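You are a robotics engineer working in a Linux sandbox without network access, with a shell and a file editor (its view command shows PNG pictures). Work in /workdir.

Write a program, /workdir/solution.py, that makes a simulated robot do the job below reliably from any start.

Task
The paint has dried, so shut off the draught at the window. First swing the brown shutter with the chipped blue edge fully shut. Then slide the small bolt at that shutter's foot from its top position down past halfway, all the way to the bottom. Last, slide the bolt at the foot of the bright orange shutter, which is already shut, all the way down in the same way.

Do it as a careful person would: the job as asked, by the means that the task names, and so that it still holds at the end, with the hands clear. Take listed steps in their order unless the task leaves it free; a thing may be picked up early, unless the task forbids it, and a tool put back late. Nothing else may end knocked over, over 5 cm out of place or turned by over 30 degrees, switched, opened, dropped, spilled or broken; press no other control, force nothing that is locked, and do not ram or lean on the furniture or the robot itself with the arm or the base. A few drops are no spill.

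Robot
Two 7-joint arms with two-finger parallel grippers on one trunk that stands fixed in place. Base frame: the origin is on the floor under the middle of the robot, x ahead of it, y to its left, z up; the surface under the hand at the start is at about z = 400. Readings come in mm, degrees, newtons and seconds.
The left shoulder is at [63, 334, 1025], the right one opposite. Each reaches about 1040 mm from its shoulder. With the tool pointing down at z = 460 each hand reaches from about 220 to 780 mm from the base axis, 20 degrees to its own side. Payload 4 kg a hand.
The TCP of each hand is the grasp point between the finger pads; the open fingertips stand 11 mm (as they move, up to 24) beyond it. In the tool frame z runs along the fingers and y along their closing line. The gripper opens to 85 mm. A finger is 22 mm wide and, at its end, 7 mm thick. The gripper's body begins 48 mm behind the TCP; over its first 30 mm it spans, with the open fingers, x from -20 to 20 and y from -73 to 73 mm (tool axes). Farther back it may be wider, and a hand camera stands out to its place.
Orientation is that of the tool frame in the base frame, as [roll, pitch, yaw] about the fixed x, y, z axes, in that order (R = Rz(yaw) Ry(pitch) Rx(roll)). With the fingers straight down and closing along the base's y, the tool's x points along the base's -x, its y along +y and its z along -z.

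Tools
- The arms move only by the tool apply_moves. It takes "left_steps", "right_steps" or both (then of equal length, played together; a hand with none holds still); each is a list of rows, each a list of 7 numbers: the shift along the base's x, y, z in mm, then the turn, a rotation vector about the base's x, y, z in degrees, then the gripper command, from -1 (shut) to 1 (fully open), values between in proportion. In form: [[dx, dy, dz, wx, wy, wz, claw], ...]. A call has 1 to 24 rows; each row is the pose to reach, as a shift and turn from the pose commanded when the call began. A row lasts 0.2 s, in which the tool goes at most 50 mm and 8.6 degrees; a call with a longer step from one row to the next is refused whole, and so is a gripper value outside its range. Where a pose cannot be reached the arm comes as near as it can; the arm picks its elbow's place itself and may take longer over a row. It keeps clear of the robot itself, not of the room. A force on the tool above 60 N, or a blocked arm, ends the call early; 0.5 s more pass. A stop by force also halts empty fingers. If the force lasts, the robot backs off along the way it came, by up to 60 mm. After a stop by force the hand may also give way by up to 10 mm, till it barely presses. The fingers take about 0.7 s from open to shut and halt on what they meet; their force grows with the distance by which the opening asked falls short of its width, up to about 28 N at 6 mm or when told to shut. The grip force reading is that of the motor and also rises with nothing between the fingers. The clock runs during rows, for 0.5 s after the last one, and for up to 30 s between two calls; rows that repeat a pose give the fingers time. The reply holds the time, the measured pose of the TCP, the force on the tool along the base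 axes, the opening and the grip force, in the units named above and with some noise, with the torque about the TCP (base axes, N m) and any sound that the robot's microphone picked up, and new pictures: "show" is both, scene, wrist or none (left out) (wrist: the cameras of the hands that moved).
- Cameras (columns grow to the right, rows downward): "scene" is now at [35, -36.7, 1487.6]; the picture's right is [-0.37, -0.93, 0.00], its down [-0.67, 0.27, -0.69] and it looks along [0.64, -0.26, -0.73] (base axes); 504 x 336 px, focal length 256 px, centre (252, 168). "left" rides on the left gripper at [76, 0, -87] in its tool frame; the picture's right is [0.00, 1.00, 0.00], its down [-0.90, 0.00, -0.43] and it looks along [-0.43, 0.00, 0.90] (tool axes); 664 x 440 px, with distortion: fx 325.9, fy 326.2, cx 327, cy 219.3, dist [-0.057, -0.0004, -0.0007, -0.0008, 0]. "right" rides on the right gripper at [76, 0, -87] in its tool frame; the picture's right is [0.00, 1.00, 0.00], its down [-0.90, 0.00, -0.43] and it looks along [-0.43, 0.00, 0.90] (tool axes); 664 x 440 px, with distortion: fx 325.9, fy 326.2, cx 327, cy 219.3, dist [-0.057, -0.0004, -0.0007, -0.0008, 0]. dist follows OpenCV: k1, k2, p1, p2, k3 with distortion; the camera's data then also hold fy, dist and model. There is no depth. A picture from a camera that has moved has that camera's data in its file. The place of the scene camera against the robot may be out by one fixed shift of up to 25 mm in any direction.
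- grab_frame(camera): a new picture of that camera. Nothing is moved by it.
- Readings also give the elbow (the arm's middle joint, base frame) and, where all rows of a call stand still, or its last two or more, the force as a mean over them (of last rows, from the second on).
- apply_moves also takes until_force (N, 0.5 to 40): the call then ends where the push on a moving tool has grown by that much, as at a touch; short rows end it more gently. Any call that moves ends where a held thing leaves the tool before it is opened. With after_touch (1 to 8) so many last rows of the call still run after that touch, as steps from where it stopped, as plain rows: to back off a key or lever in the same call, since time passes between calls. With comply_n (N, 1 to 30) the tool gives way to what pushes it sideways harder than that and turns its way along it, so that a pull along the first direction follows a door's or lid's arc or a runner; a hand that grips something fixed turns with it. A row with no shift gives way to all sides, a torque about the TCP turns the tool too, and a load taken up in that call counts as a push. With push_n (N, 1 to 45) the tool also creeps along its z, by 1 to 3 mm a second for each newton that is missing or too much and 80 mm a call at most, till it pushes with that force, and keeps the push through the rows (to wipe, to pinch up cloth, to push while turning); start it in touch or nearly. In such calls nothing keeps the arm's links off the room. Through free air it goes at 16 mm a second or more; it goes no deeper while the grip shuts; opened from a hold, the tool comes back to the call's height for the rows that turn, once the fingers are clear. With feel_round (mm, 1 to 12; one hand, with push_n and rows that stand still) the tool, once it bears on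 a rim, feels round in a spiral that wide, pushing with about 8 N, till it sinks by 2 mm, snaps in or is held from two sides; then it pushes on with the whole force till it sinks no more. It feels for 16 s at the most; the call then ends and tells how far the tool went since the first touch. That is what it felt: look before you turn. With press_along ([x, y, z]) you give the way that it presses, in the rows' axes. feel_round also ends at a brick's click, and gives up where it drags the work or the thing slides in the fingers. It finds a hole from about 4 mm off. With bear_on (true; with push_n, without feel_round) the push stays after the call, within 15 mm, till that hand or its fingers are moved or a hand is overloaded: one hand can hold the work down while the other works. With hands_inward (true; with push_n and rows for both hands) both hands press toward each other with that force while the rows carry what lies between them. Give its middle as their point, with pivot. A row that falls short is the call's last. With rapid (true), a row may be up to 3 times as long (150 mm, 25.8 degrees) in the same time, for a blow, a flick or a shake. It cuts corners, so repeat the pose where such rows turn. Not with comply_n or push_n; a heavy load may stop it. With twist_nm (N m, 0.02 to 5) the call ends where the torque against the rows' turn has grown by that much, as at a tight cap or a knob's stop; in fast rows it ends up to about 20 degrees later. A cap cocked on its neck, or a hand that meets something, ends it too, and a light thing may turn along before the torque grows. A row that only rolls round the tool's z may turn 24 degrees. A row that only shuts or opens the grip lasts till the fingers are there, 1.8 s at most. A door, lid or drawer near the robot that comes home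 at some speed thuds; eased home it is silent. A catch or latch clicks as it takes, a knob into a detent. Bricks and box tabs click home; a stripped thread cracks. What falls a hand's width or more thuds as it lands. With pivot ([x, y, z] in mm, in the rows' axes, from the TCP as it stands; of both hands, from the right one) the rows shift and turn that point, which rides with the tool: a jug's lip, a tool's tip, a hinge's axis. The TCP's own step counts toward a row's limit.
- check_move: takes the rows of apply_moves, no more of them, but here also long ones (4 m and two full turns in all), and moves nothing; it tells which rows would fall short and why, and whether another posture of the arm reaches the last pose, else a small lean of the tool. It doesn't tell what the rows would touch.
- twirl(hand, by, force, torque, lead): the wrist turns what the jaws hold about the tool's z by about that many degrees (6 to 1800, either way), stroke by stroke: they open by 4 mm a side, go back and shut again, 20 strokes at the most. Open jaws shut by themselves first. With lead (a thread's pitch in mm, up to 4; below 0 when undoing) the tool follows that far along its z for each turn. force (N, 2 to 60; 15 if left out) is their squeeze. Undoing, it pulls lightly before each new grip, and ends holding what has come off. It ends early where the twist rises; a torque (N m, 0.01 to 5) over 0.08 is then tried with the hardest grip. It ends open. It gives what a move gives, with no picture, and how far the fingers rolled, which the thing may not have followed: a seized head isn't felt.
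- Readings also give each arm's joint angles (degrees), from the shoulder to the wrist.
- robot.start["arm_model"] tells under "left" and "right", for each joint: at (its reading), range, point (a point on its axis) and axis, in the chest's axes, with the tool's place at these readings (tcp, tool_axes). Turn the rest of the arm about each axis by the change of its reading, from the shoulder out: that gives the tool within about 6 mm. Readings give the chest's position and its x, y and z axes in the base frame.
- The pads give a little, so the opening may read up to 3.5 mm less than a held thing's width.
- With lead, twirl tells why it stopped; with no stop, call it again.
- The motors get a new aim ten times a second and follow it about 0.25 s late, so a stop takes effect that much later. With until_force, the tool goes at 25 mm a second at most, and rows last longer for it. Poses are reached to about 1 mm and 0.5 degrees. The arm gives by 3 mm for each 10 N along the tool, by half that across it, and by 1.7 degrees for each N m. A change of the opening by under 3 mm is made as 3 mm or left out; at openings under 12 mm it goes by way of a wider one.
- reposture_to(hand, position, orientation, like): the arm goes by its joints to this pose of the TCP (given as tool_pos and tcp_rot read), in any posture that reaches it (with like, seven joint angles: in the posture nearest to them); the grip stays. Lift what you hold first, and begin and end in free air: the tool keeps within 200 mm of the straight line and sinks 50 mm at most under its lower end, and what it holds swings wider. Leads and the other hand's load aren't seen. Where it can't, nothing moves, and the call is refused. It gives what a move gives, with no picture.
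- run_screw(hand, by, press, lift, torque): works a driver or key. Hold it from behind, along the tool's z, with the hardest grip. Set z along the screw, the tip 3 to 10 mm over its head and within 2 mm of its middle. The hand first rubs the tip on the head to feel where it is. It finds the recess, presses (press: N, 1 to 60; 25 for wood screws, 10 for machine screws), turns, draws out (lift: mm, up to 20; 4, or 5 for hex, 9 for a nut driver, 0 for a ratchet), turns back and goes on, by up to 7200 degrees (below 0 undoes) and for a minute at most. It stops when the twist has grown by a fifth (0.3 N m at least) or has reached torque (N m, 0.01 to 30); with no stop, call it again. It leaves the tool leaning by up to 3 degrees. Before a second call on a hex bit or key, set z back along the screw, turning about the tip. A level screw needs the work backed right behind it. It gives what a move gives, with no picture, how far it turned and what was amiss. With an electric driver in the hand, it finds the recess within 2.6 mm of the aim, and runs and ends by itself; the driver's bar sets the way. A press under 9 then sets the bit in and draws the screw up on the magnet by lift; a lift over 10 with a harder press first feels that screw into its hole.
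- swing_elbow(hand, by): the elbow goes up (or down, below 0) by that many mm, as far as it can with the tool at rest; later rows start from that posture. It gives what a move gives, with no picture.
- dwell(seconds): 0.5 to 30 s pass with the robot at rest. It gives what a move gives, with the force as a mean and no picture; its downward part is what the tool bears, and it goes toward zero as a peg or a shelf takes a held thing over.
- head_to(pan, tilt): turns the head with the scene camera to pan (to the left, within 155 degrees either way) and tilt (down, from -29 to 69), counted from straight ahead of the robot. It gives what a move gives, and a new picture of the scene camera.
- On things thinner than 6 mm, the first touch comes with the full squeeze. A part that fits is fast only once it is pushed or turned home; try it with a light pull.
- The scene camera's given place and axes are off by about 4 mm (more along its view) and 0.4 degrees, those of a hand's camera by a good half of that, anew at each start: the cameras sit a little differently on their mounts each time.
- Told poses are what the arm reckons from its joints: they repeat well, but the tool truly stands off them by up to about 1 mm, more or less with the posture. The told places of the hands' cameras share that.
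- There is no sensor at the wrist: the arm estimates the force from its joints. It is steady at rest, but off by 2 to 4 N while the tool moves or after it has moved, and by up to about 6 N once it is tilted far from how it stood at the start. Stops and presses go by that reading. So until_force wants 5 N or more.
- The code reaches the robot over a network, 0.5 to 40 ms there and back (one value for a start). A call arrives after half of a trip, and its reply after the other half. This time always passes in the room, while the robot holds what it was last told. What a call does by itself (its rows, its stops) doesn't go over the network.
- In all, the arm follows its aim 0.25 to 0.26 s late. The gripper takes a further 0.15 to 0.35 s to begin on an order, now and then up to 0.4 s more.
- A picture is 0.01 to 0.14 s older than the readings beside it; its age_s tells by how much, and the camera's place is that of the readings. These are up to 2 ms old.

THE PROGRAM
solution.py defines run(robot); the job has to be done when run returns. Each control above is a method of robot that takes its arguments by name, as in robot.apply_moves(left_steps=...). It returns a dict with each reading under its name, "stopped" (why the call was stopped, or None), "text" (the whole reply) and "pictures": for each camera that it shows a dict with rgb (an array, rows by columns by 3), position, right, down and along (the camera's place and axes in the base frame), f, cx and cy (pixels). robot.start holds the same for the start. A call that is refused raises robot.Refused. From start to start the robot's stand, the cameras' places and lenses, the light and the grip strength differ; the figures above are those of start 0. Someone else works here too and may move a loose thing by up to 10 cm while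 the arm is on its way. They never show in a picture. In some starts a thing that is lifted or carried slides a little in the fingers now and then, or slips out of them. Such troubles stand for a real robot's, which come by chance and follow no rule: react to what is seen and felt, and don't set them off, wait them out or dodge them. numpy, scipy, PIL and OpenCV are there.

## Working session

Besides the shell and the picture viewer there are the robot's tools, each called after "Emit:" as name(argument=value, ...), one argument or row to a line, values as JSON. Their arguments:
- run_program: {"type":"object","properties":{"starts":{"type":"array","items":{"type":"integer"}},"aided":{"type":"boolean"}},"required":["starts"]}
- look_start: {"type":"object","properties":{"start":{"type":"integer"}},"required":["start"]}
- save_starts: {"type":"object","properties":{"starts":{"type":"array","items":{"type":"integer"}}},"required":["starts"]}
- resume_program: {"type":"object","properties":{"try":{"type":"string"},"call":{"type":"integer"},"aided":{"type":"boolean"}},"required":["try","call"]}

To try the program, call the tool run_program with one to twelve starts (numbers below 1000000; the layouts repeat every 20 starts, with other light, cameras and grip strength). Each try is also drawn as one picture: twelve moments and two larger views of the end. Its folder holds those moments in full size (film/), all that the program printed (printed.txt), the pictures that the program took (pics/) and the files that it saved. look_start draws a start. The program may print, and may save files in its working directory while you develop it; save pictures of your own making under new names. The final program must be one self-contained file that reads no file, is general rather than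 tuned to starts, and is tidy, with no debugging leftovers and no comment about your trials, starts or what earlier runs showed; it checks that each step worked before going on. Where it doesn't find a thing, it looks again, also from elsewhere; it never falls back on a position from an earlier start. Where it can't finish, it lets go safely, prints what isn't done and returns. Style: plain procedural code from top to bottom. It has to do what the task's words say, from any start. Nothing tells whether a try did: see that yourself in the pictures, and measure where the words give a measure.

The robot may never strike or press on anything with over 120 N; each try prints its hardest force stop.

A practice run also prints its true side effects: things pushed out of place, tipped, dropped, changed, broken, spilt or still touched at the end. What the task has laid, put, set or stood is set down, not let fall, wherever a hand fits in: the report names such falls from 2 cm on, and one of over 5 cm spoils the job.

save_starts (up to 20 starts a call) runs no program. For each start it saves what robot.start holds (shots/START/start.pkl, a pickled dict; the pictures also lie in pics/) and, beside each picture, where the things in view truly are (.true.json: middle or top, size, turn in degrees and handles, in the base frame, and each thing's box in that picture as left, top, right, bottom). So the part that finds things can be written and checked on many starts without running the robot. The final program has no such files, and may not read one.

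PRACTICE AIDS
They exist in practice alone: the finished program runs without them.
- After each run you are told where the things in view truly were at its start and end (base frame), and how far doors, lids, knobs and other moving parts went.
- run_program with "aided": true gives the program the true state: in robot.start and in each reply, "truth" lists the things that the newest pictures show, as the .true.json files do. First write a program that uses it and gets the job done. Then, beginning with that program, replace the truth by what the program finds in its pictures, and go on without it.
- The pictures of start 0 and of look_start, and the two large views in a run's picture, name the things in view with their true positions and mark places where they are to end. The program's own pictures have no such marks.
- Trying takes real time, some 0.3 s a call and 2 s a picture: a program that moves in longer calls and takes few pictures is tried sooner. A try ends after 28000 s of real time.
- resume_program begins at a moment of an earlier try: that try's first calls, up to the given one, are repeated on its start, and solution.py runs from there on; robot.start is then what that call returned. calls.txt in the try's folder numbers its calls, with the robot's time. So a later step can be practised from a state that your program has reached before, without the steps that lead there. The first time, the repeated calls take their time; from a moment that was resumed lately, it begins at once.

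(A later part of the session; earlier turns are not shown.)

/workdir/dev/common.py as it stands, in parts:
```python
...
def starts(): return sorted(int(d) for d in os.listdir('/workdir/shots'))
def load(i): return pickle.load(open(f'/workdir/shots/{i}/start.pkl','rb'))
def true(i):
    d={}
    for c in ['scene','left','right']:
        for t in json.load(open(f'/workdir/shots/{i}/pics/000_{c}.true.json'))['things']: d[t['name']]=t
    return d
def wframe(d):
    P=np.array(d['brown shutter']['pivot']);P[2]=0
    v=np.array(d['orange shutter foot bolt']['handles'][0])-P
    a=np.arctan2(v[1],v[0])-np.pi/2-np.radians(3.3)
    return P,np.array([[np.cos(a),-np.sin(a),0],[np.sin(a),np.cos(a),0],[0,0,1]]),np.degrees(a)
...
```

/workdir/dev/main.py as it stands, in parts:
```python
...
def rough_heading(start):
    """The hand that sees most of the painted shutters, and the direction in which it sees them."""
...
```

Emit:
run_program(
  starts=[9,17,1],
  aided=true,
)

```text
start 9: the program ran to its end; ended at 243 s after 125 calls; force stops 0; side effects: none; picture: runs/018_start9/film.png
truly, at the start (base frame, mm): brown shutter middle [779.0, -220.0, 1291.0], turned to 14.3 degrees (shut 0.0, open 72.0); brown shutter foot bolt middle [690.0, -64.0, 803.0], slid to 0.0 (shut 25.0, open 0.0); orange shutter foot bolt middle [727.0, 379.0, 803.0], slid to 0.0 (shut 25.0, open 0.0)
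truly, at the end (base frame, mm): brown shutter middle [822.0, -210.0, 1291.0], turned to -0.0 degrees (shut 0.0, open 72.0); brown shutter foot bolt middle [775.0, -36.0, 778.0], slid to 25.0 (shut 25.0, open 0.0); orange shutter foot bolt middle [727.0, 379.0, 778.0], slid to 25.0 (shut 25.0, open 0.0)
truly, parts that move: brown shutter turns from 0 (shut) to 72 (open) degrees: 14.3 at the start, -0 to 14.3 on the way, -0 at the end; brown shutter foot bolt slides from 25 (shut) to 0 (open) mm: 0 at the start, 0 to 25 on the way, 25 at the end; orange shutter foot bolt slides from 25 (shut) to 0 (open) mm: 0 at the start, 0 to 25 on the way, 25 at the end; bristles turns from 0 (shut) to 28 (open) degrees: 0.2 at the start, 0.2 to 0.2 on the way, 0.2 at the end
second posture: every row is in reach
Done: shut the brown shutter
Done: slide its bolt down
second posture: every row is in reach
Done: slide the orange shutter's bolt down

start 17: the program ran to its end; ended at 45 s after 15 calls; force stops 0; side effects: none; picture: runs/018_start17/film.png
truly, at the start (base frame, mm): brown shutter middle [782.0, 391.0, 1291.0], turned to 14.3 degrees (shut 0.0, open 72.0); brown shutter foot bolt middle [610.0, 443.0, 803.0], slid to 0.0 (shut 25.0, open 0.0); orange shutter foot bolt middle [332.0, 790.0, 803.0], slid to 0.0 (shut 25.0, open 0.0); orange shutter middle [471.0, 709.0, 1292.0], turned to 0.0 degrees (shut 0.0, open 100.0)
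truly, at the end (base frame, mm): brown shutter middle [782.0, 391.0, 1291.0], turned to 14.3 degrees (shut 0.0, open 72.0); brown shutter foot bolt middle [610.0, 443.0, 803.0], slid to 0.0 (shut 25.0, open 0.0); orange shutter foot bolt middle [332.0, 790.0, 803.0], slid to 0.0 (shut 25.0, open 0.0); dull red shutter middle [147.0, 980.0, 1291.0], turned to 0.0 degrees (shut 0.0, open 100.0)
truly, parts that move: brown shutter turns from 0 (shut) to 72 (open) degrees: 14.3 at the start, 14.3 to 14.3 on the way, 14.3 at the end; brown shutter foot bolt slides from 25 (shut) to 0 (open) mm: 0 at the start, 0 to 0 on the way, 0 at the end; orange shutter foot bolt slides from 25 (shut) to 0 (open) mm: 0 at the start, 0 to 0 on the way, 0 at the end; orange shutter turns from 0 (shut) to 100 (open) degrees: 0 at the start, 0 to 0 on the way, 0 at the end; dull red shutter turns from 0 (shut) to 100 (open) degrees: 0 at the start, 0 to 0 on the way, 0 at the end
second posture: left hand would fall short: row 1 (row 1: joint 7 at its end (1 is at the shoulder); short by 16.0 mm and 1.0 degrees; another posture of the arm reac
Stopped, as the left arm has no posture for this step. Not done: shut the brown shutter; slide its bolt down; slide the orange shutter's bolt down.

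start 1: the program ran to its end; ended at 242 s after 127 calls; force stops 0; side effects: none; picture: runs/018_start1/film.png
truly, at the start (base frame, mm): brown shutter middle [716.0, -385.0, 1291.0], turned to 14.3 degrees (shut 0.0, open 72.0); brown shutter foot bolt middle [663.0, -213.0, 803.0], slid to 0.0 (shut 25.0, open 0.0); orange shutter foot bolt middle [795.0, 211.0, 803.0], slid to 0.0 (shut 25.0, open 0.0)
truly, at the end (base frame, mm): brown shutter middle [760.0, -385.0, 1291.0], turned to -0.0 degrees (shut 0.0, open 72.0); brown shutter foot bolt middle [752.0, -205.0, 778.0], slid to 25.0 (shut 25.0, open 0.0); orange shutter foot bolt middle [795.0, 211.0, 778.0], slid to 25.0 (shut 25.0, open 0.0)
truly, parts that move: brown shutter turns from 0 (shut) to 72 (open) degrees: 14.3 at the start, -0 to 14.3 on the way, -0 at the end; brown shutter foot bolt slides from 25 (shut) to 0 (open) mm: 0 at the start, 0 to 25 on the way, 25 at the end; orange shutter foot bolt slides from 25 (shut) to 0 (open) mm: 0 at the start, 0 to 25 on the way, 25 at the end; bristles turns from 0 (shut) to 28 (open) degrees: 0.2 at the start, 0.2 to 0.2 on the way, 0.2 at the end
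second posture: every row is in reach
Done: shut the brown shutter
Done: slide its bolt down
second posture: every row is in reach
Done: slide the orange shutter's bolt down
```

```bash
cd /workdir && cp dev/main.py solution.py && python -m pyflakes solution.py 2>&1 | head; grep -nE 'open\(|pickle|truth|_log|_fail|print' solution.py; awk 'length>110' solution.py | wc -l; wc -l solution.py; md5sum solution.py
```

```text
python3.13: No module named pyflakes
475:        print("Done:", to_do.pop(0))
478:        print("Done:", to_do.pop(0))
482:        print("Done:", to_do.pop(0))
484:        print(f"Stopped, as {trouble}. Not done: {'; '.join(to_do)}.")
0
486 solution.py
f3135df43bafa348c93448425fbf84f1  solution.py
```

Emit:
run_program(
  starts=[20400,31721,48262,57903,66144,73585,89026,94467,105308,217749],
)

```text
start 20400: the program ran to its end; ended at 201 s after 122 calls; force stops 0; side effects: none; picture: runs/019_start20400/film.png
truly, at the start (base frame, mm): brown shutter middle [768.0, -421.0, 1291.0], turned to 14.3 degrees (shut 0.0, open 72.0); brown shutter foot bolt middle [709.0, -251.0, 803.0], slid to 0.0 (shut 25.0, open 0.0); orange shutter foot bolt middle [824.0, 178.0, 803.0], slid to 0.0 (shut 25.0, open 0.0)
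truly, at the end (base frame, mm): brown shutter middle [813.0, -418.0, 1291.0], turned to -0.0 degrees (shut 0.0, open 72.0); orange shutter foot bolt middle [824.0, 178.0, 778.0], slid to 25.0 (shut 25.0, open 0.0)
truly, parts that move: brown shutter turns from 0 (shut) to 72 (open) degrees: 14.3 at the start, -0 to 14.3 on the way, -0 at the end; brown shutter foot bolt slides from 25 (shut) to 0 (open) mm: 0 at the start, 0 to 25 on the way, 25 at the end; orange shutter foot bolt slides from 25 (shut) to 0 (open) mm: 0 at the start, 0 to 25 on the way, 25 at the end; bristles turns from 0 (shut) to 28 (open) degrees: 0.2 at the start, 0.2 to 0.2 on the way, 0.2 at the end
Done: shut the brown shutter
Done: slide its bolt down
Done: slide the orange shutter's bolt down

start 31721: the program ran to its end; ended at 202 s after 116 calls; force stops 0; side effects: none; picture: runs/019_start31721/film.png
truly, at the start (base frame, mm): brown shutter middle [716.0, -385.0, 1291.0], turned to 14.3 degrees (shut 0.0, open 72.0); brown shutter foot bolt middle [663.0, -213.0, 803.0], slid to 0.0 (shut 25.0, open 0.0); orange shutter foot bolt middle [795.0, 211.0, 803.0], slid to 0.0 (shut 25.0, open 0.0); orange shutter middle [806.0, 51.0, 1292.0], turned to 0.0 degrees (shut 0.0, open 100.0)
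truly, at the end (base frame, mm): brown shutter middle [760.0, -385.0, 1291.0], turned to -0.0 degrees (shut 0.0, open 72.0); orange shutter foot bolt middle [795.0, 211.0, 778.0], slid to 25.0 (shut 25.0, open 0.0)
truly, parts that move: brown shutter turns from 0 (shut) to 72 (open) degrees: 14.3 at the start, -0 to 14.3 on the way, -0 at the end; brown shutter foot bolt slides from 25 (shut) to 0 (open) mm: 0 at the start, 0 to 25 on the way, 25 at the end; orange shutter foot bolt slides from 25 (shut) to 0 (open) mm: 0 at the start, 0 to 25 on the way, 25 at the end; orange shutter turns from 0 (shut) to 100 (open) degrees: 0 at the start, 0 to 0 on the way, 0 at the end; bristles turns from 0 (shut) to 28 (open) degrees: 0.2 at the start, 0.2 to 0.2 on the way, 0.2 at the end
Done: shut the brown shutter
Done: slide its bolt down
Done: slide the orange shutter's bolt down

start 48262: the program ran to its end; ended at 191 s after 118 calls; force stops 0; side effects: none; picture: runs/019_start48262/film.png
truly, at the start (base frame, mm): brown shutter middle [772.0, -274.0, 1291.0], turned to 14.3 degrees (shut 0.0, open 72.0); brown shutter foot bolt middle [692.0, -113.0, 803.0], slid to 0.0 (shut 25.0, open 0.0); orange shutter foot bolt middle [752.0, 327.0, 803.0], slid to 0.0 (shut 25.0, open 0.0); orange shutter middle [788.0, 171.0, 1292.0], turned to 0.0 degrees (shut 0.0, open 100.0)
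truly, at the end (base frame, mm): brown shutter middle [815.0, -266.0, 1291.0], turned to 0.0 degrees (shut 0.0, open 72.0); orange shutter foot bolt middle [752.0, 327.0, 778.0], slid to 25.0 (shut 25.0, open 0.0)
truly, parts that move: brown shutter turns from 0 (shut) to 72 (open) degrees: 14.3 at the start, -0 to 14.3 on the way, 0 at the end; brown shutter foot bolt slides from 25 (shut) to 0 (open) mm: 0 at the start, 0 to 25 on the way, 25 at the end; orange shutter foot bolt slides from 25 (shut) to 0 (open) mm: 0 at the start, 0 to 25 on the way, 25 at the end; orange shutter turns from 0 (shut) to 100 (open) degrees: 0 at the start, 0 to 0 on the way, 0 at the end; bristles turns from 0 (shut) to 28 (open) degrees: 0.2 at the start, 0.2 to 0.2 on the way, 0.2 at the end
Done: shut the brown shutter
Done: slide its bolt down
Done: slide the orange shutter's bolt down

start 57903: the program ran to its end; ended at 211 s after 123 calls; force stops 0; side effects: none; picture: runs/019_start57903/film.png
truly, at the start (base frame, mm): brown shutter middle [829.0, -241.0, 1291.0], turned to 14.3 degrees (shut 0.0, open 72.0); brown shutter foot bolt middle [740.0, -85.0, 803.0], slid to 0.0 (shut 25.0, open 0.0); orange shutter foot bolt middle [774.0, 358.0, 803.0], slid to 0.0 (shut 25.0, open 0.0)
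truly, at the end (base frame, mm): brown shutter middle [872.0, -230.0, 1291.0], turned to -0.0 degrees (shut 0.0, open 72.0); orange shutter foot bolt middle [774.0, 358.0, 778.0], slid to 25.0 (shut 25.0, open 0.0)
truly, parts that move: brown shutter turns from 0 (shut) to 72 (open) degrees: 14.3 at the start, -0 to 14.3 on the way, -0 at the end; brown shutter foot bolt slides from 25 (shut) to 0 (open) mm: 0 at the start, 0 to 25 on the way, 25 at the end; orange shutter foot bolt slides from 25 (shut) to 0 (open) mm: 0 at the start, 0 to 25 on the way, 25 at the end; bristles turns from 0 (shut) to 28 (open) degrees: 0.2 at the start, 0.2 to 0.2 on the way, 0.2 at the end
Done: shut the brown shutter
Done: slide its bolt down
Done: slide the orange shutter's bolt down

start 66144: the program ran to its end; ended at 199 s after 121 calls; force stops 0; side effects: none; picture: runs/019_start66144/film.png
truly, at the start (base frame, mm): brown shutter middle [770.0, -462.0, 1291.0], turned to 14.3 degrees (shut 0.0, open 72.0); brown shutter foot bolt middle [719.0, -290.0, 803.0], slid to 0.0 (shut 25.0, open 0.0); orange shutter foot bolt middle [857.0, 133.0, 803.0], slid to 0.0 (shut 25.0, open 0.0)
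truly, at the end (base frame, mm): brown shutter middle [814.0, -462.0, 1291.0], turned to -0.0 degrees (shut 0.0, open 72.0); brown shutter foot bolt middle [808.0, -282.0, 778.0], slid to 25.0 (shut 25.0, open 0.0); orange shutter foot bolt middle [857.0, 133.0, 778.0], slid to 25.0 (shut 25.0, open 0.0)
truly, parts that move: brown shutter turns from 0 (shut) to 72 (open) degrees: 14.3 at the start, -0 to 14.3 on the way, -0 at the end; brown shutter foot bolt slides from 25 (shut) to 0 (open) mm: 0 at the start, 0 to 25 on the way, 25 at the end; orange shutter foot bolt slides from 25 (shut) to 0 (open) mm: 0 at the start, 0 to 25 on the way, 25 at the end; bristles turns from 0 (shut) to 28 (open) degrees: 0.2 at the start, 0.2 to 0.2 on the way, 0.2 at the end
Done: shut the brown shutter
Done: slide its bolt down
Done: slide the orange shutter's bolt down

start 73585: the program ran to its end; ended at 210 s after 122 calls; force stops 0; side effects: none; picture: runs/019_start73585/film.png
truly, at the start (base frame, mm): brown shutter middle [801.0, -209.0, 1291.0], turned to 14.3 degrees (shut 0.0, open 72.0); brown shutter foot bolt middle [712.0, -53.0, 803.0], slid to 0.0 (shut 25.0, open 0.0); orange shutter foot bolt middle [749.0, 390.0, 803.0], slid to 0.0 (shut 25.0, open 0.0)
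truly, at the end (base frame, mm): brown shutter middle [844.0, -199.0, 1291.0], turned to -0.0 degrees (shut 0.0, open 72.0); brown shutter foot bolt middle [797.0, -26.0, 778.0], slid to 25.0 (shut 25.0, open 0.0); orange shutter foot bolt middle [749.0, 390.0, 778.0], slid to 25.0 (shut 25.0, open 0.0)
truly, parts that move: brown shutter turns from 0 (shut) to 72 (open) degrees: 14.3 at the start, -0 to 14.3 on the way, -0 at the end; brown shutter foot bolt slides from 25 (shut) to 0 (open) mm: 0 at the start, 0 to 25 on the way, 25 at the end; orange shutter foot bolt slides from 25 (shut) to 0 (open) mm: 0 at the start, 0 to 25 on the way, 25 at the end; bristles turns from 0 (shut) to 28 (open) degrees: 0.2 at the start, 0.2 to 0.2 on the way, 0.2 at the end
Done: shut the brown shutter
Done: slide its bolt down
Done: slide the orange shutter's bolt down

start 89026: the program ran to its end; ended at 204 s after 125 calls; force stops 0; side effects: none; picture: runs/019_start89026/film.png
truly, at the start (base frame, mm): brown shutter middle [731.0, -421.0, 1291.0], turned to 14.3 degrees (shut 0.0, open 72.0); brown shutter foot bolt middle [679.0, -249.0, 803.0], slid to 0.0 (shut 25.0, open 0.0); orange shutter foot bolt middle [814.0, 175.0, 803.0], slid to 0.0 (shut 25.0, open 0.0)
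truly, at the end (base frame, mm): brown shutter middle [776.0, -420.0, 1291.0], turned to -0.0 degrees (shut 0.0, open 72.0); orange shutter foot bolt middle [814.0, 175.0, 778.0], slid to 25.0 (shut 25.0, open 0.0)
truly, parts that move: brown shutter turns from 0 (shut) to 72 (open) degrees: 14.3 at the start, -0 to 14.3 on the way, -0 at the end; brown shutter foot bolt slides from 25 (shut) to 0 (open) mm: 0 at the start, 0 to 25 on the way, 25 at the end; orange shutter foot bolt slides from 25 (shut) to 0 (open) mm: 0 at the start, 0 to 25 on the way, 25 at the end; bristles turns from 0 (shut) to 28 (open) degrees: 0.2 at the start, 0.2 to 0.2 on the way, 0.2 at the end
Done: shut the brown shutter
Done: slide its bolt down
Done: slide the orange shutter's bolt down

start 94467: the program ran to its end; ended at 209 s after 120 calls; force stops 0; side effects: none; picture: runs/019_start94467/film.png
truly, at the start (base frame, mm): brown shutter middle [735.0, -430.0, 1291.0], turned to 14.3 degrees (shut 0.0, open 72.0); brown shutter foot bolt middle [685.0, -257.0, 803.0], slid to 0.0 (shut 25.0, open 0.0); orange shutter foot bolt middle [824.0, 165.0, 803.0], slid to 0.0 (shut 25.0, open 0.0); orange shutter middle [832.0, 5.0, 1292.0], turned to 0.0 degrees (shut 0.0, open 100.0)
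truly, at the end (base frame, mm): brown shutter middle [779.0, -430.0, 1291.0], turned to -0.0 degrees (shut 0.0, open 72.0); brown shutter foot bolt middle [774.0, -250.0, 778.0], slid to 25.0 (shut 25.0, open 0.0); orange shutter foot bolt middle [824.0, 165.0, 778.0], slid to 25.0 (shut 25.0, open 0.0)
truly, parts that move: brown shutter turns from 0 (shut) to 72 (open) degrees: 14.3 at the start, -0 to 14.3 on the way, -0 at the end; brown shutter foot bolt slides from 25 (shut) to 0 (open) mm: 0 at the start, 0 to 25 on the way, 25 at the end; orange shutter foot bolt slides from 25 (shut) to 0 (open) mm: 0 at the start, 0 to 25 on the way, 25 at the end; orange shutter turns from 0 (shut) to 100 (open) degrees: 0 at the start, 0 to 0 on the way, 0 at the end; bristles turns from 0 (shut) to 28 (open) degrees: 0.2 at the start, 0.2 to 0.2 on the way, 0.2 at the end
Done: shut the brown shutter
Done: slide its bolt down
Done: slide the orange shutter's bolt down

start 105308: the program ran to its end; ended at 208 s after 120 calls; force stops 0; side effects: none; picture: runs/019_start105308/film.png
truly, at the start (base frame, mm): brown shutter middle [839.0, -323.0, 1291.0], turned to 14.3 degrees (shut 0.0, open 72.0); brown shutter foot bolt middle [759.0, -162.0, 803.0], slid to 0.0 (shut 25.0, open 0.0); orange shutter foot bolt middle [820.0, 278.0, 803.0], slid to 0.0 (shut 25.0, open 0.0)
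truly, at the end (base frame, mm): brown shutter middle [883.0, -315.0, 1291.0], turned to -0.0 degrees (shut 0.0, open 72.0); brown shutter foot bolt middle [845.0, -140.0, 778.0], slid to 25.0 (shut 25.0, open 0.0); orange shutter foot bolt middle [820.0, 278.0, 778.0], slid to 25.0 (shut 25.0, open 0.0)
truly, parts that move: brown shutter turns from 0 (shut) to 72 (open) degrees: 14.3 at the start, -0 to 14.3 on the way, -0 at the end; brown shutter foot bolt slides from 25 (shut) to 0 (open) mm: 0 at the start, 0 to 25 on the way, 25 at the end; orange shutter foot bolt slides from 25 (shut) to 0 (open) mm: 0 at the start, 0 to 25 on the way, 25 at the end; bristles turns from 0 (shut) to 28 (open) degrees: 0.2 at the start, 0.2 to 0.2 on the way, 0.2 at the end
Done: shut the brown shutter
Done: slide its bolt down
Done: slide the orange shutter's bolt down

start 217749: the program ran to its end; ended at 196 s after 121 calls; force stops 0; side effects: none; picture: runs/019_start217749/film.png
truly, at the start (base frame, mm): brown shutter middle [779.0, -221.0, 1291.0], turned to 14.3 degrees (shut 0.0, open 72.0); brown shutter foot bolt middle [690.0, -64.0, 803.0], slid to 0.0 (shut 25.0, open 0.0); orange shutter foot bolt middle [727.0, 379.0, 803.0], slid to 0.0 (shut 25.0, open 0.0)
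truly, at the end (base frame, mm): brown shutter middle [822.0, -210.0, 1291.0], turned to -0.0 degrees (shut 0.0, open 72.0); orange shutter foot bolt middle [727.0, 379.0, 778.0], slid to 25.0 (shut 25.0, open 0.0)
truly, parts that move: brown shutter turns from 0 (shut) to 72 (open) degrees: 14.3 at the start, -0 to 14.3 on the way, -0 at the end; brown shutter foot bolt slides from 25 (shut) to 0 (open) mm: 0 at the start, 0 to 25 on the way, 25 at the end; orange shutter foot bolt slides from 25 (shut) to 0 (open) mm: 0 at the start, 0 to 25 on the way, 25 at the end; bristles turns from 0 (shut) to 28 (open) degrees: 0.2 at the start, 0.2 to 0.2 on the way, 0.2 at the end
Done: shut the brown shutter
Done: slide its bolt down
Done: slide the orange shutter's bolt down
```

Emit:
run_program(
  starts=[330810,412371,508932,623453,701194,788655,845216,903777,951338,999899],
)

```text
start 330810: the program ran to its end; ended at 218 s after 125 calls; force stops 0; side effects: none; picture: runs/020_start330810/film.png
truly, at the start (base frame, mm): brown shutter middle [779.0, -309.0, 1291.0], turned to 14.3 degrees (shut 0.0, open 72.0); brown shutter foot bolt middle [706.0, -145.0, 803.0], slid to 0.0 (shut 25.0, open 0.0); orange shutter foot bolt middle [784.0, 292.0, 803.0], slid to 0.0 (shut 25.0, open 0.0)
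truly, at the end (base frame, mm): brown shutter middle [823.0, -303.0, 1291.0], turned to -0.0 degrees (shut 0.0, open 72.0); orange shutter foot bolt middle [784.0, 292.0, 778.0], slid to 25.0 (shut 25.0, open 0.0)
truly, parts that move: brown shutter turns from 0 (shut) to 72 (open) degrees: 14.3 at the start, -0 to 14.3 on the way, -0 at the end; brown shutter foot bolt slides from 25 (shut) to 0 (open) mm: 0 at the start, 0 to 25 on the way, 25 at the end; orange shutter foot bolt slides from 25 (shut) to 0 (open) mm: 0 at the start, 0 to 25 on the way, 25 at the end; bristles turns from 0 (shut) to 28 (open) degrees: 0.2 at the start, 0.2 to 0.2 on the way, 0.2 at the end
Done: shut the brown shutter
Done: slide its bolt down
Done: slide the orange shutter's bolt down

start 412371: the program ran to its end; ended at 198 s after 124 calls; force stops 0; side effects: none; picture: runs/020_start412371/film.png
truly, at the start (base frame, mm): brown shutter middle [812.0, -323.0, 1291.0], turned to 14.3 degrees (shut 0.0, open 72.0); brown shutter foot bolt middle [739.0, -159.0, 803.0], slid to 0.0 (shut 25.0, open 0.0); orange shutter foot bolt middle [819.0, 278.0, 803.0], slid to 0.0 (shut 25.0, open 0.0)
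truly, at the end (base frame, mm): brown shutter middle [856.0, -317.0, 1291.0], turned to -0.0 degrees (shut 0.0, open 72.0); orange shutter foot bolt middle [819.0, 278.0, 778.0], slid to 25.0 (shut 25.0, open 0.0)
truly, parts that move: brown shutter turns from 0 (shut) to 72 (open) degrees: 14.3 at the start, -0 to 14.3 on the way, -0 at the end; brown shutter foot bolt slides from 25 (shut) to 0 (open) mm: 0 at the start, 0 to 25 on the way, 25 at the end; orange shutter foot bolt slides from 25 (shut) to 0 (open) mm: 0 at the start, 0 to 25 on the way, 25 at the end; bristles turns from 0 (shut) to 28 (open) degrees: 0.2 at the start, 0.2 to 0.2 on the way, 0.2 at the end
Done: shut the brown shutter
Done: slide its bolt down
Done: slide the orange shutter's bolt down

start 508932: the program ran to its end; ended at 195 s after 121 calls; force stops 0; side effects: none; picture: runs/020_start508932/film.png
truly, at the start (base frame, mm): brown shutter middle [779.0, -212.0, 1291.0], turned to 14.3 degrees (shut 0.0, open 72.0); brown shutter foot bolt middle [691.0, -55.0, 803.0], slid to 0.0 (shut 25.0, open 0.0); orange shutter foot bolt middle [731.0, 387.0, 803.0], slid to 0.0 (shut 25.0, open 0.0)
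truly, at the end (base frame, mm): brown shutter middle [822.0, -202.0, 1291.0], turned to -0.0 degrees (shut 0.0, open 72.0); orange shutter foot bolt middle [731.0, 387.0, 778.0], slid to 25.0 (shut 25.0, open 0.0)
truly, parts that move: brown shutter turns from 0 (shut) to 72 (open) degrees: 14.3 at the start, -0 to 14.3 on the way, -0 at the end; brown shutter foot bolt slides from 25 (shut) to 0 (open) mm: 0 at the start, 0 to 25 on the way, 25 at the end; orange shutter foot bolt slides from 25 (shut) to 0 (open) mm: 0 at the start, 0 to 25 on the way, 25 at the end; bristles turns from 0 (shut) to 28 (open) degrees: 0.2 at the start, 0.2 to 0.2 on the way, 0.2 at the end
Done: shut the brown shutter
Done: slide its bolt down
Done: slide the orange shutter's bolt down

start 623453: the program ran to its end; ended at 209 s after 121 calls; force stops 0; side effects: none; picture: runs/020_start623453/film.png
truly, at the start (base frame, mm): brown shutter middle [755.0, -354.0, 1291.0], turned to 14.3 degrees (shut 0.0, open 72.0); brown shutter foot bolt middle [685.0, -189.0, 803.0], slid to 0.0 (shut 25.0, open 0.0); orange shutter foot bolt middle [774.0, 247.0, 803.0], slid to 0.0 (shut 25.0, open 0.0)
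truly, at the end (base frame, mm): brown shutter middle [799.0, -349.0, 1291.0], turned to -0.0 degrees (shut 0.0, open 72.0); brown shutter foot bolt middle [772.0, -171.0, 778.0], slid to 25.0 (shut 25.0, open 0.0); orange shutter foot bolt middle [774.0, 247.0, 778.0], slid to 25.0 (shut 25.0, open 0.0)
truly, parts that move: brown shutter turns from 0 (shut) to 72 (open) degrees: 14.3 at the start, -0 to 14.3 on the way, -0 at the end; brown shutter foot bolt slides from 25 (shut) to 0 (open) mm: 0 at the start, 0 to 25 on the way, 25 at the end; orange shutter foot bolt slides from 25 (shut) to 0 (open) mm: 0 at the start, 0 to 25 on the way, 25 at the end; bristles turns from 0 (shut) to 28 (open) degrees: 0.2 at the start, 0.2 to 0.2 on the way, 0.2 at the end
Done: shut the brown shutter
Done: slide its bolt down
Done: slide the orange shutter's bolt down

start 701194: the program ran to its end; ended at 200 s after 121 calls; force stops 0; side effects: none; picture: runs/020_start701194/film.png
truly, at the start (base frame, mm): brown shutter middle [786.0, -398.0, 1291.0], turned to 14.3 degrees (shut 0.0, open 72.0); brown shutter foot bolt middle [729.0, -228.0, 803.0], slid to 0.0 (shut 25.0, open 0.0); orange shutter foot bolt middle [850.0, 200.0, 803.0], slid to 0.0 (shut 25.0, open 0.0)
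truly, at the end (base frame, mm): brown shutter middle [831.0, -396.0, 1291.0], turned to -0.0 degrees (shut 0.0, open 72.0); orange shutter foot bolt middle [850.0, 200.0, 778.0], slid to 25.0 (shut 25.0, open 0.0)
truly, parts that move: brown shutter turns from 0 (shut) to 72 (open) degrees: 14.3 at the start, -0 to 14.3 on the way, -0 at the end; brown shutter foot bolt slides from 25 (shut) to 0 (open) mm: 0 at the start, 0 to 25 on the way, 25 at the end; orange shutter foot bolt slides from 25 (shut) to 0 (open) mm: 0 at the start, 0 to 25 on the way, 25 at the end; bristles turns from 0 (shut) to 28 (open) degrees: 0.2 at the start, 0.2 to 0.2 on the way, 0.2 at the end
Done: shut the brown shutter
Done: slide its bolt down
Done: slide the orange shutter's bolt down

start 788655: the program ran to its end; ended at 206 s after 120 calls; force stops 0; side effects: none; picture: runs/020_start788655/film.png
truly, at the start (base frame, mm): brown shutter middle [802.0, -329.0, 1291.0], turned to 14.3 degrees (shut 0.0, open 72.0); brown shutter foot bolt middle [725.0, -166.0, 803.0], slid to 0.0 (shut 25.0, open 0.0); orange shutter foot bolt middle [793.0, 273.0, 803.0], slid to 0.0 (shut 25.0, open 0.0)
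truly, at the end (base frame, mm): brown shutter middle [846.0, -321.0, 1291.0], turned to -0.0 degrees (shut 0.0, open 72.0); orange shutter foot bolt middle [793.0, 273.0, 778.0], slid to 25.0 (shut 25.0, open 0.0)
truly, parts that move: brown shutter turns from 0 (shut) to 72 (open) degrees: 14.3 at the start, -0 to 14.3 on the way, -0 at the end; brown shutter foot bolt slides from 25 (shut) to 0 (open) mm: 0 at the start, 0 to 25 on the way, 25 at the end; orange shutter foot bolt slides from 25 (shut) to 0 (open) mm: 0 at the start, 0 to 25 on the way, 25 at the end; bristles turns from 0 (shut) to 28 (open) degrees: 0.2 at the start, 0.2 to 0.2 on the way, 0.2 at the end
Done: shut the brown shutter
Done: slide its bolt down
Done: slide the orange shutter's bolt down

start 845216: the program ran to its end; ended at 203 s after 121 calls; force stops 0; side effects: none; picture: runs/020_start845216/film.png
truly, at the start (base frame, mm): brown shutter middle [779.0, -428.0, 1291.0], turned to 14.3 degrees (shut 0.0, open 72.0); brown shutter foot bolt middle [727.0, -256.0, 803.0], slid to 0.0 (shut 25.0, open 0.0); orange shutter foot bolt middle [861.0, 168.0, 803.0], slid to 0.0 (shut 25.0, open 0.0)
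truly, at the end (base frame, mm): brown shutter middle [823.0, -427.0, 1291.0], turned to -0.0 degrees (shut 0.0, open 72.0); orange shutter foot bolt middle [861.0, 168.0, 778.0], slid to 25.0 (shut 25.0, open 0.0)
truly, parts that move: brown shutter turns from 0 (shut) to 72 (open) degrees: 14.3 at the start, -0 to 14.3 on the way, -0 at the end; brown shutter foot bolt slides from 25 (shut) to 0 (open) mm: 0 at the start, 0 to 25 on the way, 25 at the end; orange shutter foot bolt slides from 25 (shut) to 0 (open) mm: 0 at the start, 0 to 25 on the way, 25 at the end; bristles turns from 0 (shut) to 28 (open) degrees: 0.2 at the start, 0.2 to 0.2 on the way, 0.2 at the end
Done: shut the brown shutter
Done: slide its bolt down
Done: slide the orange shutter's bolt down

start 903777: the program ran to its end; ended at 216 s after 113 calls; force stops 0; side effects: none; picture: runs/020_start903777/film.png
truly, at the start (base frame, mm): brown shutter middle [782.0, 391.0, 1291.0], turned to 14.3 degrees (shut 0.0, open 72.0); brown shutter foot bolt middle [610.0, 443.0, 803.0], slid to 0.0 (shut 25.0, open 0.0); orange shutter foot bolt middle [332.0, 790.0, 803.0], slid to 0.0 (shut 25.0, open 0.0); orange shutter middle [471.0, 709.0, 1292.0], turned to 0.0 degrees (shut 0.0, open 100.0)
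truly, at the end (base frame, mm): brown shutter middle [806.0, 428.0, 1291.0], turned to -0.0 degrees (shut 0.0, open 72.0); brown shutter foot bolt middle [653.0, 522.0, 778.0], slid to 25.0 (shut 25.0, open 0.0); orange shutter foot bolt middle [332.0, 790.0, 778.0], slid to 25.0 (shut 25.0, open 0.0); orange shutter middle [471.0, 709.0, 1292.0], turned to -0.0 degrees (shut 0.0, open 100.0); dull red shutter middle [147.0, 980.0, 1291.0], turned to 0.0 degrees (shut 0.0, open 100.0)
truly, parts that move: brown shutter turns from 0 (shut) to 72 (open) degrees: 14.3 at the start, -0 to 14.3 on the way, -0 at the end; brown shutter foot bolt slides from 25 (shut) to 0 (open) mm: 0 at the start, 0 to 25 on the way, 25 at the end; orange shutter foot bolt slides from 25 (shut) to 0 (open) mm: 0 at the start, 0 to 25 on the way, 25 at the end; orange shutter turns from 0 (shut) to 100 (open) degrees: 0 at the start, 0 to 0 on the way, -0 at the end; bristles turns from 0 (shut) to 28 (open) degrees: 0.2 at the start, 0.2 to 0.2 on the way, 0.2 at the end; dull red shutter turns from 0 (shut) to 100 (open) degrees: 0 at the start, 0 to 0 on the way, 0 at the end
Done: shut the brown shutter
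Done: slide its bolt down
Done: slide the orange shutter's bolt down

start 951338: the program ran to its end; ended at 206 s after 125 calls; force stops 0; side effects: none; picture: runs/020_start951338/film.png
truly, at the start (base frame, mm): brown shutter middle [830.0, -246.0, 1291.0], turned to 14.3 degrees (shut 0.0, open 72.0); brown shutter foot bolt middle [742.0, -89.0, 803.0], slid to 0.0 (shut 25.0, open 0.0); orange shutter foot bolt middle [781.0, 353.0, 803.0], slid to 0.0 (shut 25.0, open 0.0); orange shutter middle [825.0, 200.0, 1292.0], turned to 0.0 degrees (shut 0.0, open 100.0)
truly, at the end (base frame, mm): brown shutter middle [873.0, -236.0, 1291.0], turned to -0.0 degrees (shut 0.0, open 72.0); orange shutter foot bolt middle [781.0, 353.0, 778.0], slid to 25.0 (shut 25.0, open 0.0)
truly, parts that move: brown shutter turns from 0 (shut) to 72 (open) degrees: 14.3 at the start, -0 to 14.3 on the way, -0 at the end; brown shutter foot bolt slides from 25 (shut) to 0 (open) mm: 0 at the start, 0 to 25 on the way, 25 at the end; orange shutter foot bolt slides from 25 (shut) to 0 (open) mm: 0 at the start, 0 to 25 on the way, 25 at the end; orange shutter turns from 0 (shut) to 100 (open) degrees: 0 at the start, 0 to 0 on the way, 0 at the end; bristles turns from 0 (shut) to 28 (open) degrees: 0.2 at the start, 0.2 to 0.2 on the way, 0.2 at the end
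Done: shut the brown shutter
Done: slide its bolt down
Done: slide the orange shutter's bolt down

start 999899: the program ran to its end; ended at 195 s after 120 calls; force stops 0; side effects: none; picture: runs/020_start999899/film.png
truly, at the start (base frame, mm): brown shutter middle [808.0, -257.0, 1291.0], turned to 14.3 degrees (shut 0.0, open 72.0); brown shutter foot bolt middle [723.0, -99.0, 803.0], slid to 0.0 (shut 25.0, open 0.0); orange shutter foot bolt middle [771.0, 343.0, 803.0], slid to 0.0 (shut 25.0, open 0.0)
truly, at the end (base frame, mm): brown shutter middle [852.0, -248.0, 1291.0], turned to -0.0 degrees (shut 0.0, open 72.0); brown shutter foot bolt middle [808.0, -73.0, 778.0], slid to 25.0 (shut 25.0, open 0.0); orange shutter foot bolt middle [771.0, 343.0, 778.0], slid to 25.0 (shut 25.0, open 0.0)
truly, parts that move: brown shutter turns from 0 (shut) to 72 (open) degrees: 14.3 at the start, -0 to 14.3 on the way, -0 at the end; brown shutter foot bolt slides from 25 (shut) to 0 (open) mm: 0 at the start, 0 to 25 on the way, 25 at the end; orange shutter foot bolt slides from 25 (shut) to 0 (open) mm: 0 at the start, 0 to 25 on the way, 25 at the end; bristles turns from 0 (shut) to 28 (open) degrees: 0.2 at the start, 0.2 to 0.2 on the way, 0.2 at the end
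Done: shut the brown shutter
Done: slide its bolt down
Done: slide the orange shutter's bolt down
```

View /workdir/runs/020_start903777/film.png

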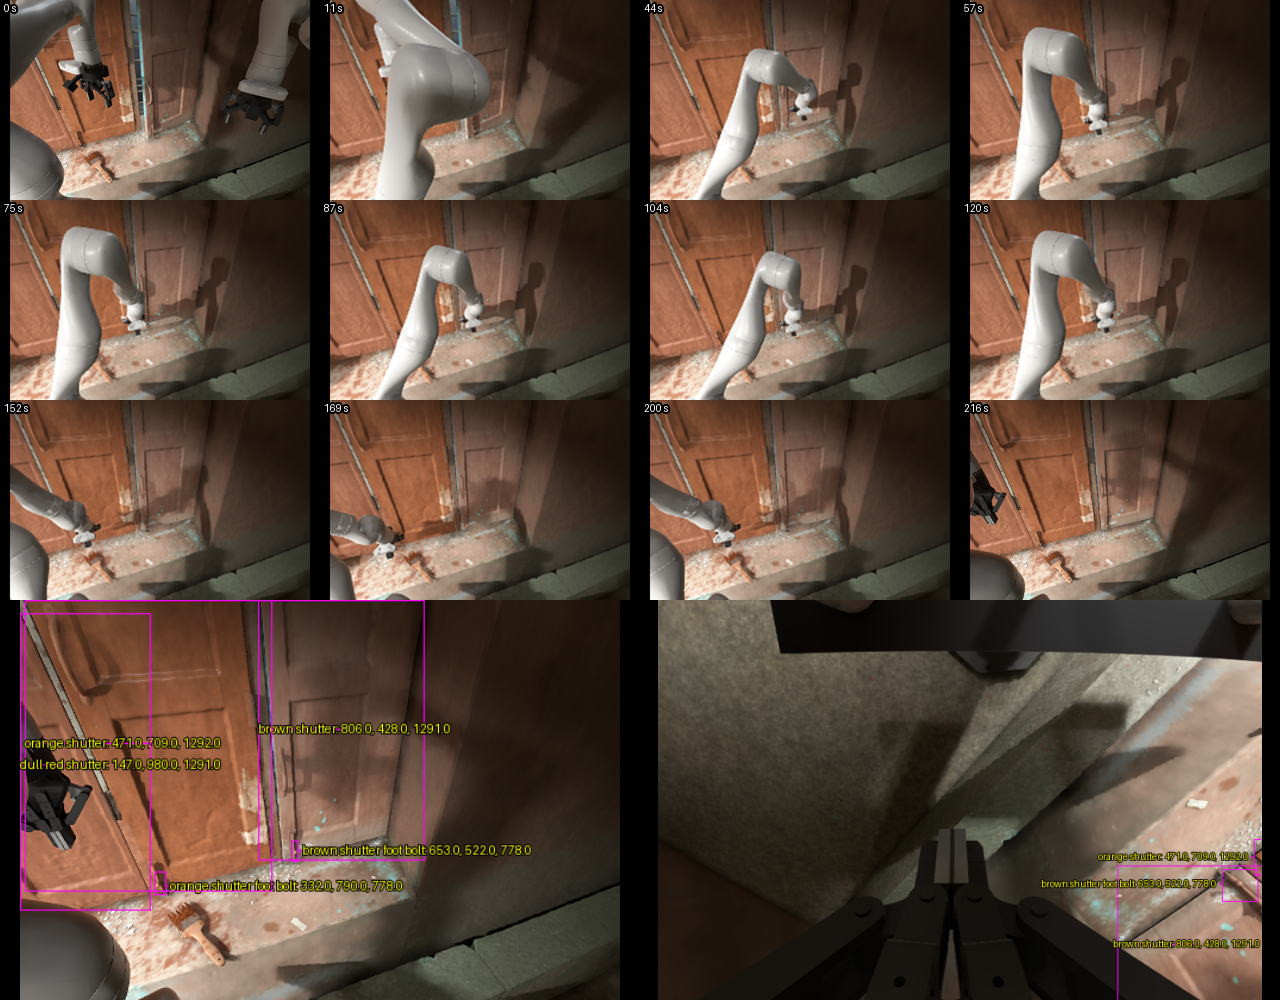

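Emit:
save_starts(
  starts=[140017,250037,360057,470077,580097,690117,150009,260029,370049,480001,590021,610012,720004,830024,940008,111103,222218,333316,444413,555506],
)

```text
shots/140017: start.pkl, pics/000_scene.true.json, pics/000_right.true.json, pics/000_left.true.json
shots/250037: start.pkl, pics/000_scene.true.json, pics/000_right.true.json, pics/000_left.true.json
shots/360057: start.pkl, pics/000_scene.true.json, pics/000_right.true.json, pics/000_left.true.json
shots/470077: start.pkl, pics/000_scene.true.json, pics/000_right.true.json, pics/000_left.true.json
shots/580097: start.pkl, pics/000_scene.true.json, pics/000_right.true.json, pics/000_left.true.json
shots/690117: start.pkl, pics/000_scene.true.json, pics/000_right.true.json, pics/000_left.true.json
shots/150009: start.pkl, pics/000_scene.true.json, pics/000_right.true.json, pics/000_left.true.json
shots/260029: start.pkl, pics/000_scene.true.json, pics/000_right.true.json, pics/000_left.true.json
shots/370049: start.pkl, pics/000_scene.true.json, pics/000_right.true.json, pics/000_left.true.json
shots/480001: start.pkl, pics/000_scene.true.json, pics/000_right.true.json, pics/000_left.true.json
shots/590021: start.pkl, pics/000_scene.true.json, pics/000_right.true.json, pics/000_left.true.json
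shots/610012: start.pkl, pics/000_scene.true.json, pics/000_right.true.json, pics/000_left.true.json
shots/720004: start.pkl, pics/000_scene.true.json, pics/000_right.true.json, pics/000_left.true.json
shots/830024: start.pkl, pics/000_scene.true.json, pics/000_right.true.json, pics/000_left.true.json
shots/940008: start.pkl, pics/000_scene.true.json, pics/000_right.true.json, pics/000_left.true.json
shots/111103: start.pkl, pics/000_scene.true.json, pics/000_right.true.json, pics/000_left.true.json
shots/222218: start.pkl, pics/000_scene.true.json, pics/000_right.true.json, pics/000_left.true.json
shots/333316: start.pkl, pics/000_scene.true.json, pics/000_right.true.json, pics/000_left.true.json
shots/444413: start.pkl, pics/000_scene.true.json, pics/000_right.true.json, pics/000_left.true.json
shots/555506: start.pkl, pics/000_scene.true.json, pics/000_right.true.json, pics/000_left.true.json
```

```bash
cd /workdir/dev && cat > t21.py <<'EOF'
from common import *
import main as M
rows=[]
for i in starts():
    s=load(i)
    for j in (i%20,i%20+20,i%20+40):
        try: P,R,a=wframe(true(j)); break
        except KeyError: pass
    h,hd=M.rough_heading(s)
    W=lambda k:(np.array(s[k+'_tool_pos'])-P)@R
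    o=[i,h=='left',hd-a,*W(h),*W('right')[:2],s['left_joint angles'][6],s['right_joint angles'][6],s['left_tcp_rot'][2],s['right_tcp_rot'][2],s['head pan, tilt'][0]]
    rows.append(o)
    if i>100000: print(np.array(o).round().astype(int))
r=np.array(rows,float)
for m in (r[:,0]<100000,r[:,0]>100000): print(r[m].min(0).round().astype(int),'\n',r[m].max(0).round().astype(int))
print('right hand chosen:',r[r[:,1]==0,0])
EOF
python t21.py
```

```text
[111103      1     -5   -493    658   1216   -575    -77    152   -137    180    180     -9]
[140017      1      5   -303    555   1184   -516    202   -156    136    180    180     36]
[150009      1      3   -437    603   1183   -463    299    149    147   -180    180     -1]
[222218      1     -4   -499    664   1207   -576    -78    152   -136    180    180      5]
[250037      1      4   -305    571   1184   -584    252   -152    130    180    180     40]
[260029      1     -8   -386    695   1184   -461    302    168    147   -180    180     -8]
[333316      1      2   -503    615   1184   -525    -55    139   -126    180   -180     -5]
[360057      1      7   -303    501   1184   -572    264   -166    130    180    180     32]
[370049      1      0   -453    642   1213   -519    -98    148   -138   -180    180     -2]
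[444413      1     -3   -447    652   1183   -502    -64    146   -129    180   -180      0]
[470077      1      7   -303    508   1183   -563    275   -165    129    180    180     28]
[480001      1     -2   -465    657   1184   -449    -84    146   -128   -180    180    -22]
[555506      1     -2   -458    621   1184   -479    -63    140   -123   -180   -180    -14]
[580097      1      8   -304    560   1184   -513    205   -155    136   -180    180     26]
[590021      1      2   -442    604   1184   -391    263    141    139    180   -180    -14]
[610012      1      1   -447    607   1183   -459    299    151    146    180    180      8]
[690117      1      7   -303    510   1183   -558    279   -165    129   -180    180     38]
[720004      1     -4   -510    670   1184   -531    -41    141   -122    180   -180    -27]
[830024      1     -1   -498    635   1184   -476    292    140    163    180    180     -9]
[940008      1     -5   -509    672   1183   -538    355    147    150    180   -180      6]
[   0    1   -7 -520  485 1183 -590 -106 -168 -139 -180 -180  -28] 
 [1019    1    8 -304  696 1240 -380  378  168  155  180  180   43]
[111103      1     -8   -510    501   1183   -584    -98   -166   -138   -180   -180    -27] 
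 [940008      1      8   -303    695   1216   -391    355    168    163    180    180     40]
right hand chosen: []
```

Emit:
run_program(
  starts=[260029,360057,830024,590021,111103],
)

```text
start 260029: the program ran to its end; ended at 205 s after 123 calls; force stops 0; side effects: none; picture: runs/022_start260029/film.png
truly, at the start (base frame, mm): brown shutter middle [779.0, -220.0, 1291.0], turned to 14.3 degrees (shut 0.0, open 72.0); brown shutter foot bolt middle [690.0, -64.0, 803.0], slid to 0.0 (shut 25.0, open 0.0); orange shutter foot bolt middle [727.0, 379.0, 803.0], slid to 0.0 (shut 25.0, open 0.0); orange shutter middle [772.0, 225.0, 1292.0], turned to 0.0 degrees (shut 0.0, open 100.0)
truly, at the end (base frame, mm): brown shutter middle [822.0, -210.0, 1291.0], turned to -0.0 degrees (shut 0.0, open 72.0); brown shutter foot bolt middle [775.0, -36.0, 778.0], slid to 25.0 (shut 25.0, open 0.0); orange shutter foot bolt middle [727.0, 379.0, 778.0], slid to 25.0 (shut 25.0, open 0.0)
truly, parts that move: brown shutter turns from 0 (shut) to 72 (open) degrees: 14.3 at the start, -0 to 14.3 on the way, -0 at the end; brown shutter foot bolt slides from 25 (shut) to 0 (open) mm: 0 at the start, 0 to 25 on the way, 25 at the end; orange shutter foot bolt slides from 25 (shut) to 0 (open) mm: 0 at the start, 0 to 25 on the way, 25 at the end; orange shutter turns from 0 (shut) to 100 (open) degrees: 0 at the start, 0 to 0 on the way, 0 at the end; bristles turns from 0 (shut) to 28 (open) degrees: 0.2 at the start, 0.2 to 0.2 on the way, 0.2 at the end
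Done: shut the brown shutter
Done: slide its bolt down
Done: slide the orange shutter's bolt down

start 360057: the program ran to its end; ended at 217 s after 114 calls; force stops 0; side effects: none; picture: runs/022_start360057/film.png
truly, at the start (base frame, mm): brown shutter middle [782.0, 391.0, 1291.0], turned to 14.3 degrees (shut 0.0, open 72.0); brown shutter foot bolt middle [610.0, 443.0, 803.0], slid to 0.0 (shut 25.0, open 0.0); orange shutter foot bolt middle [332.0, 790.0, 803.0], slid to 0.0 (shut 25.0, open 0.0); orange shutter middle [471.0, 709.0, 1292.0], turned to 0.0 degrees (shut 0.0, open 100.0)
truly, at the end (base frame, mm): brown shutter middle [806.0, 428.0, 1291.0], turned to -0.0 degrees (shut 0.0, open 72.0); brown shutter foot bolt middle [653.0, 522.0, 778.0], slid to 25.0 (shut 25.0, open 0.0); orange shutter foot bolt middle [332.0, 790.0, 778.0], slid to 25.0 (shut 25.0, open 0.0); orange shutter middle [471.0, 709.0, 1292.0], turned to -0.0 degrees (shut 0.0, open 100.0); dull red shutter middle [147.0, 980.0, 1291.0], turned to 0.0 degrees (shut 0.0, open 100.0)
truly, parts that move: brown shutter turns from 0 (shut) to 72 (open) degrees: 14.3 at the start, -0 to 14.3 on the way, -0 at the end; brown shutter foot bolt slides from 25 (shut) to 0 (open) mm: 0 at the start, 0 to 25 on the way, 25 at the end; orange shutter foot bolt slides from 25 (shut) to 0 (open) mm: 0 at the start, 0 to 25 on the way, 25 at the end; orange shutter turns from 0 (shut) to 100 (open) degrees: 0 at the start, 0 to 0 on the way, -0 at the end; dull red shutter turns from 0 (shut) to 100 (open) degrees: 0 at the start, 0 to 0 on the way, 0 at the end; bristles turns from 0 (shut) to 28 (open) degrees: 0.2 at the start, 0.2 to 0.2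 on the way, 0.2 at the end
Done: shut the brown shutter
Done: slide its bolt down
Done: slide the orange shutter's bolt down

start 830024: the program ran to its end; ended at 203 s after 124 calls; force stops 0; side effects: none; picture: runs/022_start830024/film.png
truly, at the start (base frame, mm): brown shutter middle [769.0, -462.0, 1291.0], turned to 14.3 degrees (shut 0.0, open 72.0); brown shutter foot bolt middle [719.0, -290.0, 803.0], slid to 0.0 (shut 25.0, open 0.0); orange shutter foot bolt middle [857.0, 133.0, 803.0], slid to 0.0 (shut 25.0, open 0.0)
truly, at the end (base frame, mm): brown shutter middle [814.0, -462.0, 1291.0], turned to -0.0 degrees (shut 0.0, open 72.0); orange shutter foot bolt middle [857.0, 133.0, 778.0], slid to 25.0 (shut 25.0, open 0.0)
truly, parts that move: brown shutter turns from 0 (shut) to 72 (open) degrees: 14.3 at the start, -0 to 14.3 on the way, -0 at the end; brown shutter foot bolt slides from 25 (shut) to 0 (open) mm: 0 at the start, 0 to 25 on the way, 25 at the end; orange shutter foot bolt slides from 25 (shut) to 0 (open) mm: 0 at the start, 0 to 25 on the way, 25 at the end; bristles turns from 0 (shut) to 28 (open) degrees: 0.2 at the start, 0.2 to 0.2 on the way, 0.2 at the end
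Done: shut the brown shutter
Done: slide its bolt down
Done: slide the orange shutter's bolt down

start 590021: the program ran to its end; ended at 194 s after 118 calls; force stops 0; side effects: none; picture: runs/022_start590021/film.png
truly, at the start (base frame, mm): brown shutter middle [716.0, -385.0, 1291.0], turned to 14.3 degrees (shut 0.0, open 72.0); brown shutter foot bolt middle [663.0, -213.0, 803.0], slid to 0.0 (shut 25.0, open 0.0); orange shutter foot bolt middle [795.0, 211.0, 803.0], slid to 0.0 (shut 25.0, open 0.0)
truly, at the end (base frame, mm): brown shutter middle [760.0, -385.0, 1291.0], turned to -0.0 degrees (shut 0.0, open 72.0); brown shutter foot bolt middle [752.0, -205.0, 778.0], slid to 25.0 (shut 25.0, open 0.0); orange shutter foot bolt middle [795.0, 211.0, 778.0], slid to 25.0 (shut 25.0, open 0.0)
truly, parts that move: brown shutter turns from 0 (shut) to 72 (open) degrees: 14.3 at the start, -0 to 14.3 on the way, -0 at the end; brown shutter foot bolt slides from 25 (shut) to 0 (open) mm: 0 at the start, 0 to 25 on the way, 25 at the end; orange shutter foot bolt slides from 25 (shut) to 0 (open) mm: 0 at the start, 0 to 25 on the way, 25 at the end; bristles turns from 0 (shut) to 28 (open) degrees: 0.2 at the start, 0.2 to 0.2 on the way, 0.2 at the end
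Done: shut the brown shutter
Done: slide its bolt down
Done: slide the orange shutter's bolt down

start 111103: the program ran to its end; ended at 212 s after 120 calls; force stops 0; side effects: none; picture: runs/022_start111103/film.png
truly, at the start (base frame, mm): brown shutter middle [829.0, -241.0, 1291.0], turned to 14.3 degrees (shut 0.0, open 72.0); brown shutter foot bolt middle [740.0, -85.0, 803.0], slid to 0.0 (shut 25.0, open 0.0); orange shutter foot bolt middle [774.0, 358.0, 803.0], slid to 0.0 (shut 25.0, open 0.0)
truly, at the end (base frame, mm): brown shutter middle [872.0, -230.0, 1291.0], turned to -0.0 degrees (shut 0.0, open 72.0); orange shutter foot bolt middle [774.0, 358.0, 778.0], slid to 25.0 (shut 25.0, open 0.0)
truly, parts that move: brown shutter turns from 0 (shut) to 72 (open) degrees: 14.3 at the start, -0 to 14.3 on the way, -0 at the end; brown shutter foot bolt slides from 25 (shut) to 0 (open) mm: 0 at the start, 0 to 25 on the way, 25 at the end; orange shutter foot bolt slides from 25 (shut) to 0 (open) mm: 0 at the start, 0 to 25 on the way, 25 at the end; bristles turns from 0 (shut) to 28 (open) degrees: 0.2 at the start, 0.2 to 0.2 on the way, 0.2 at the end
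Done: shut the brown shutter
Done: slide its bolt down
Done: slide the orange shutter's bolt down
```

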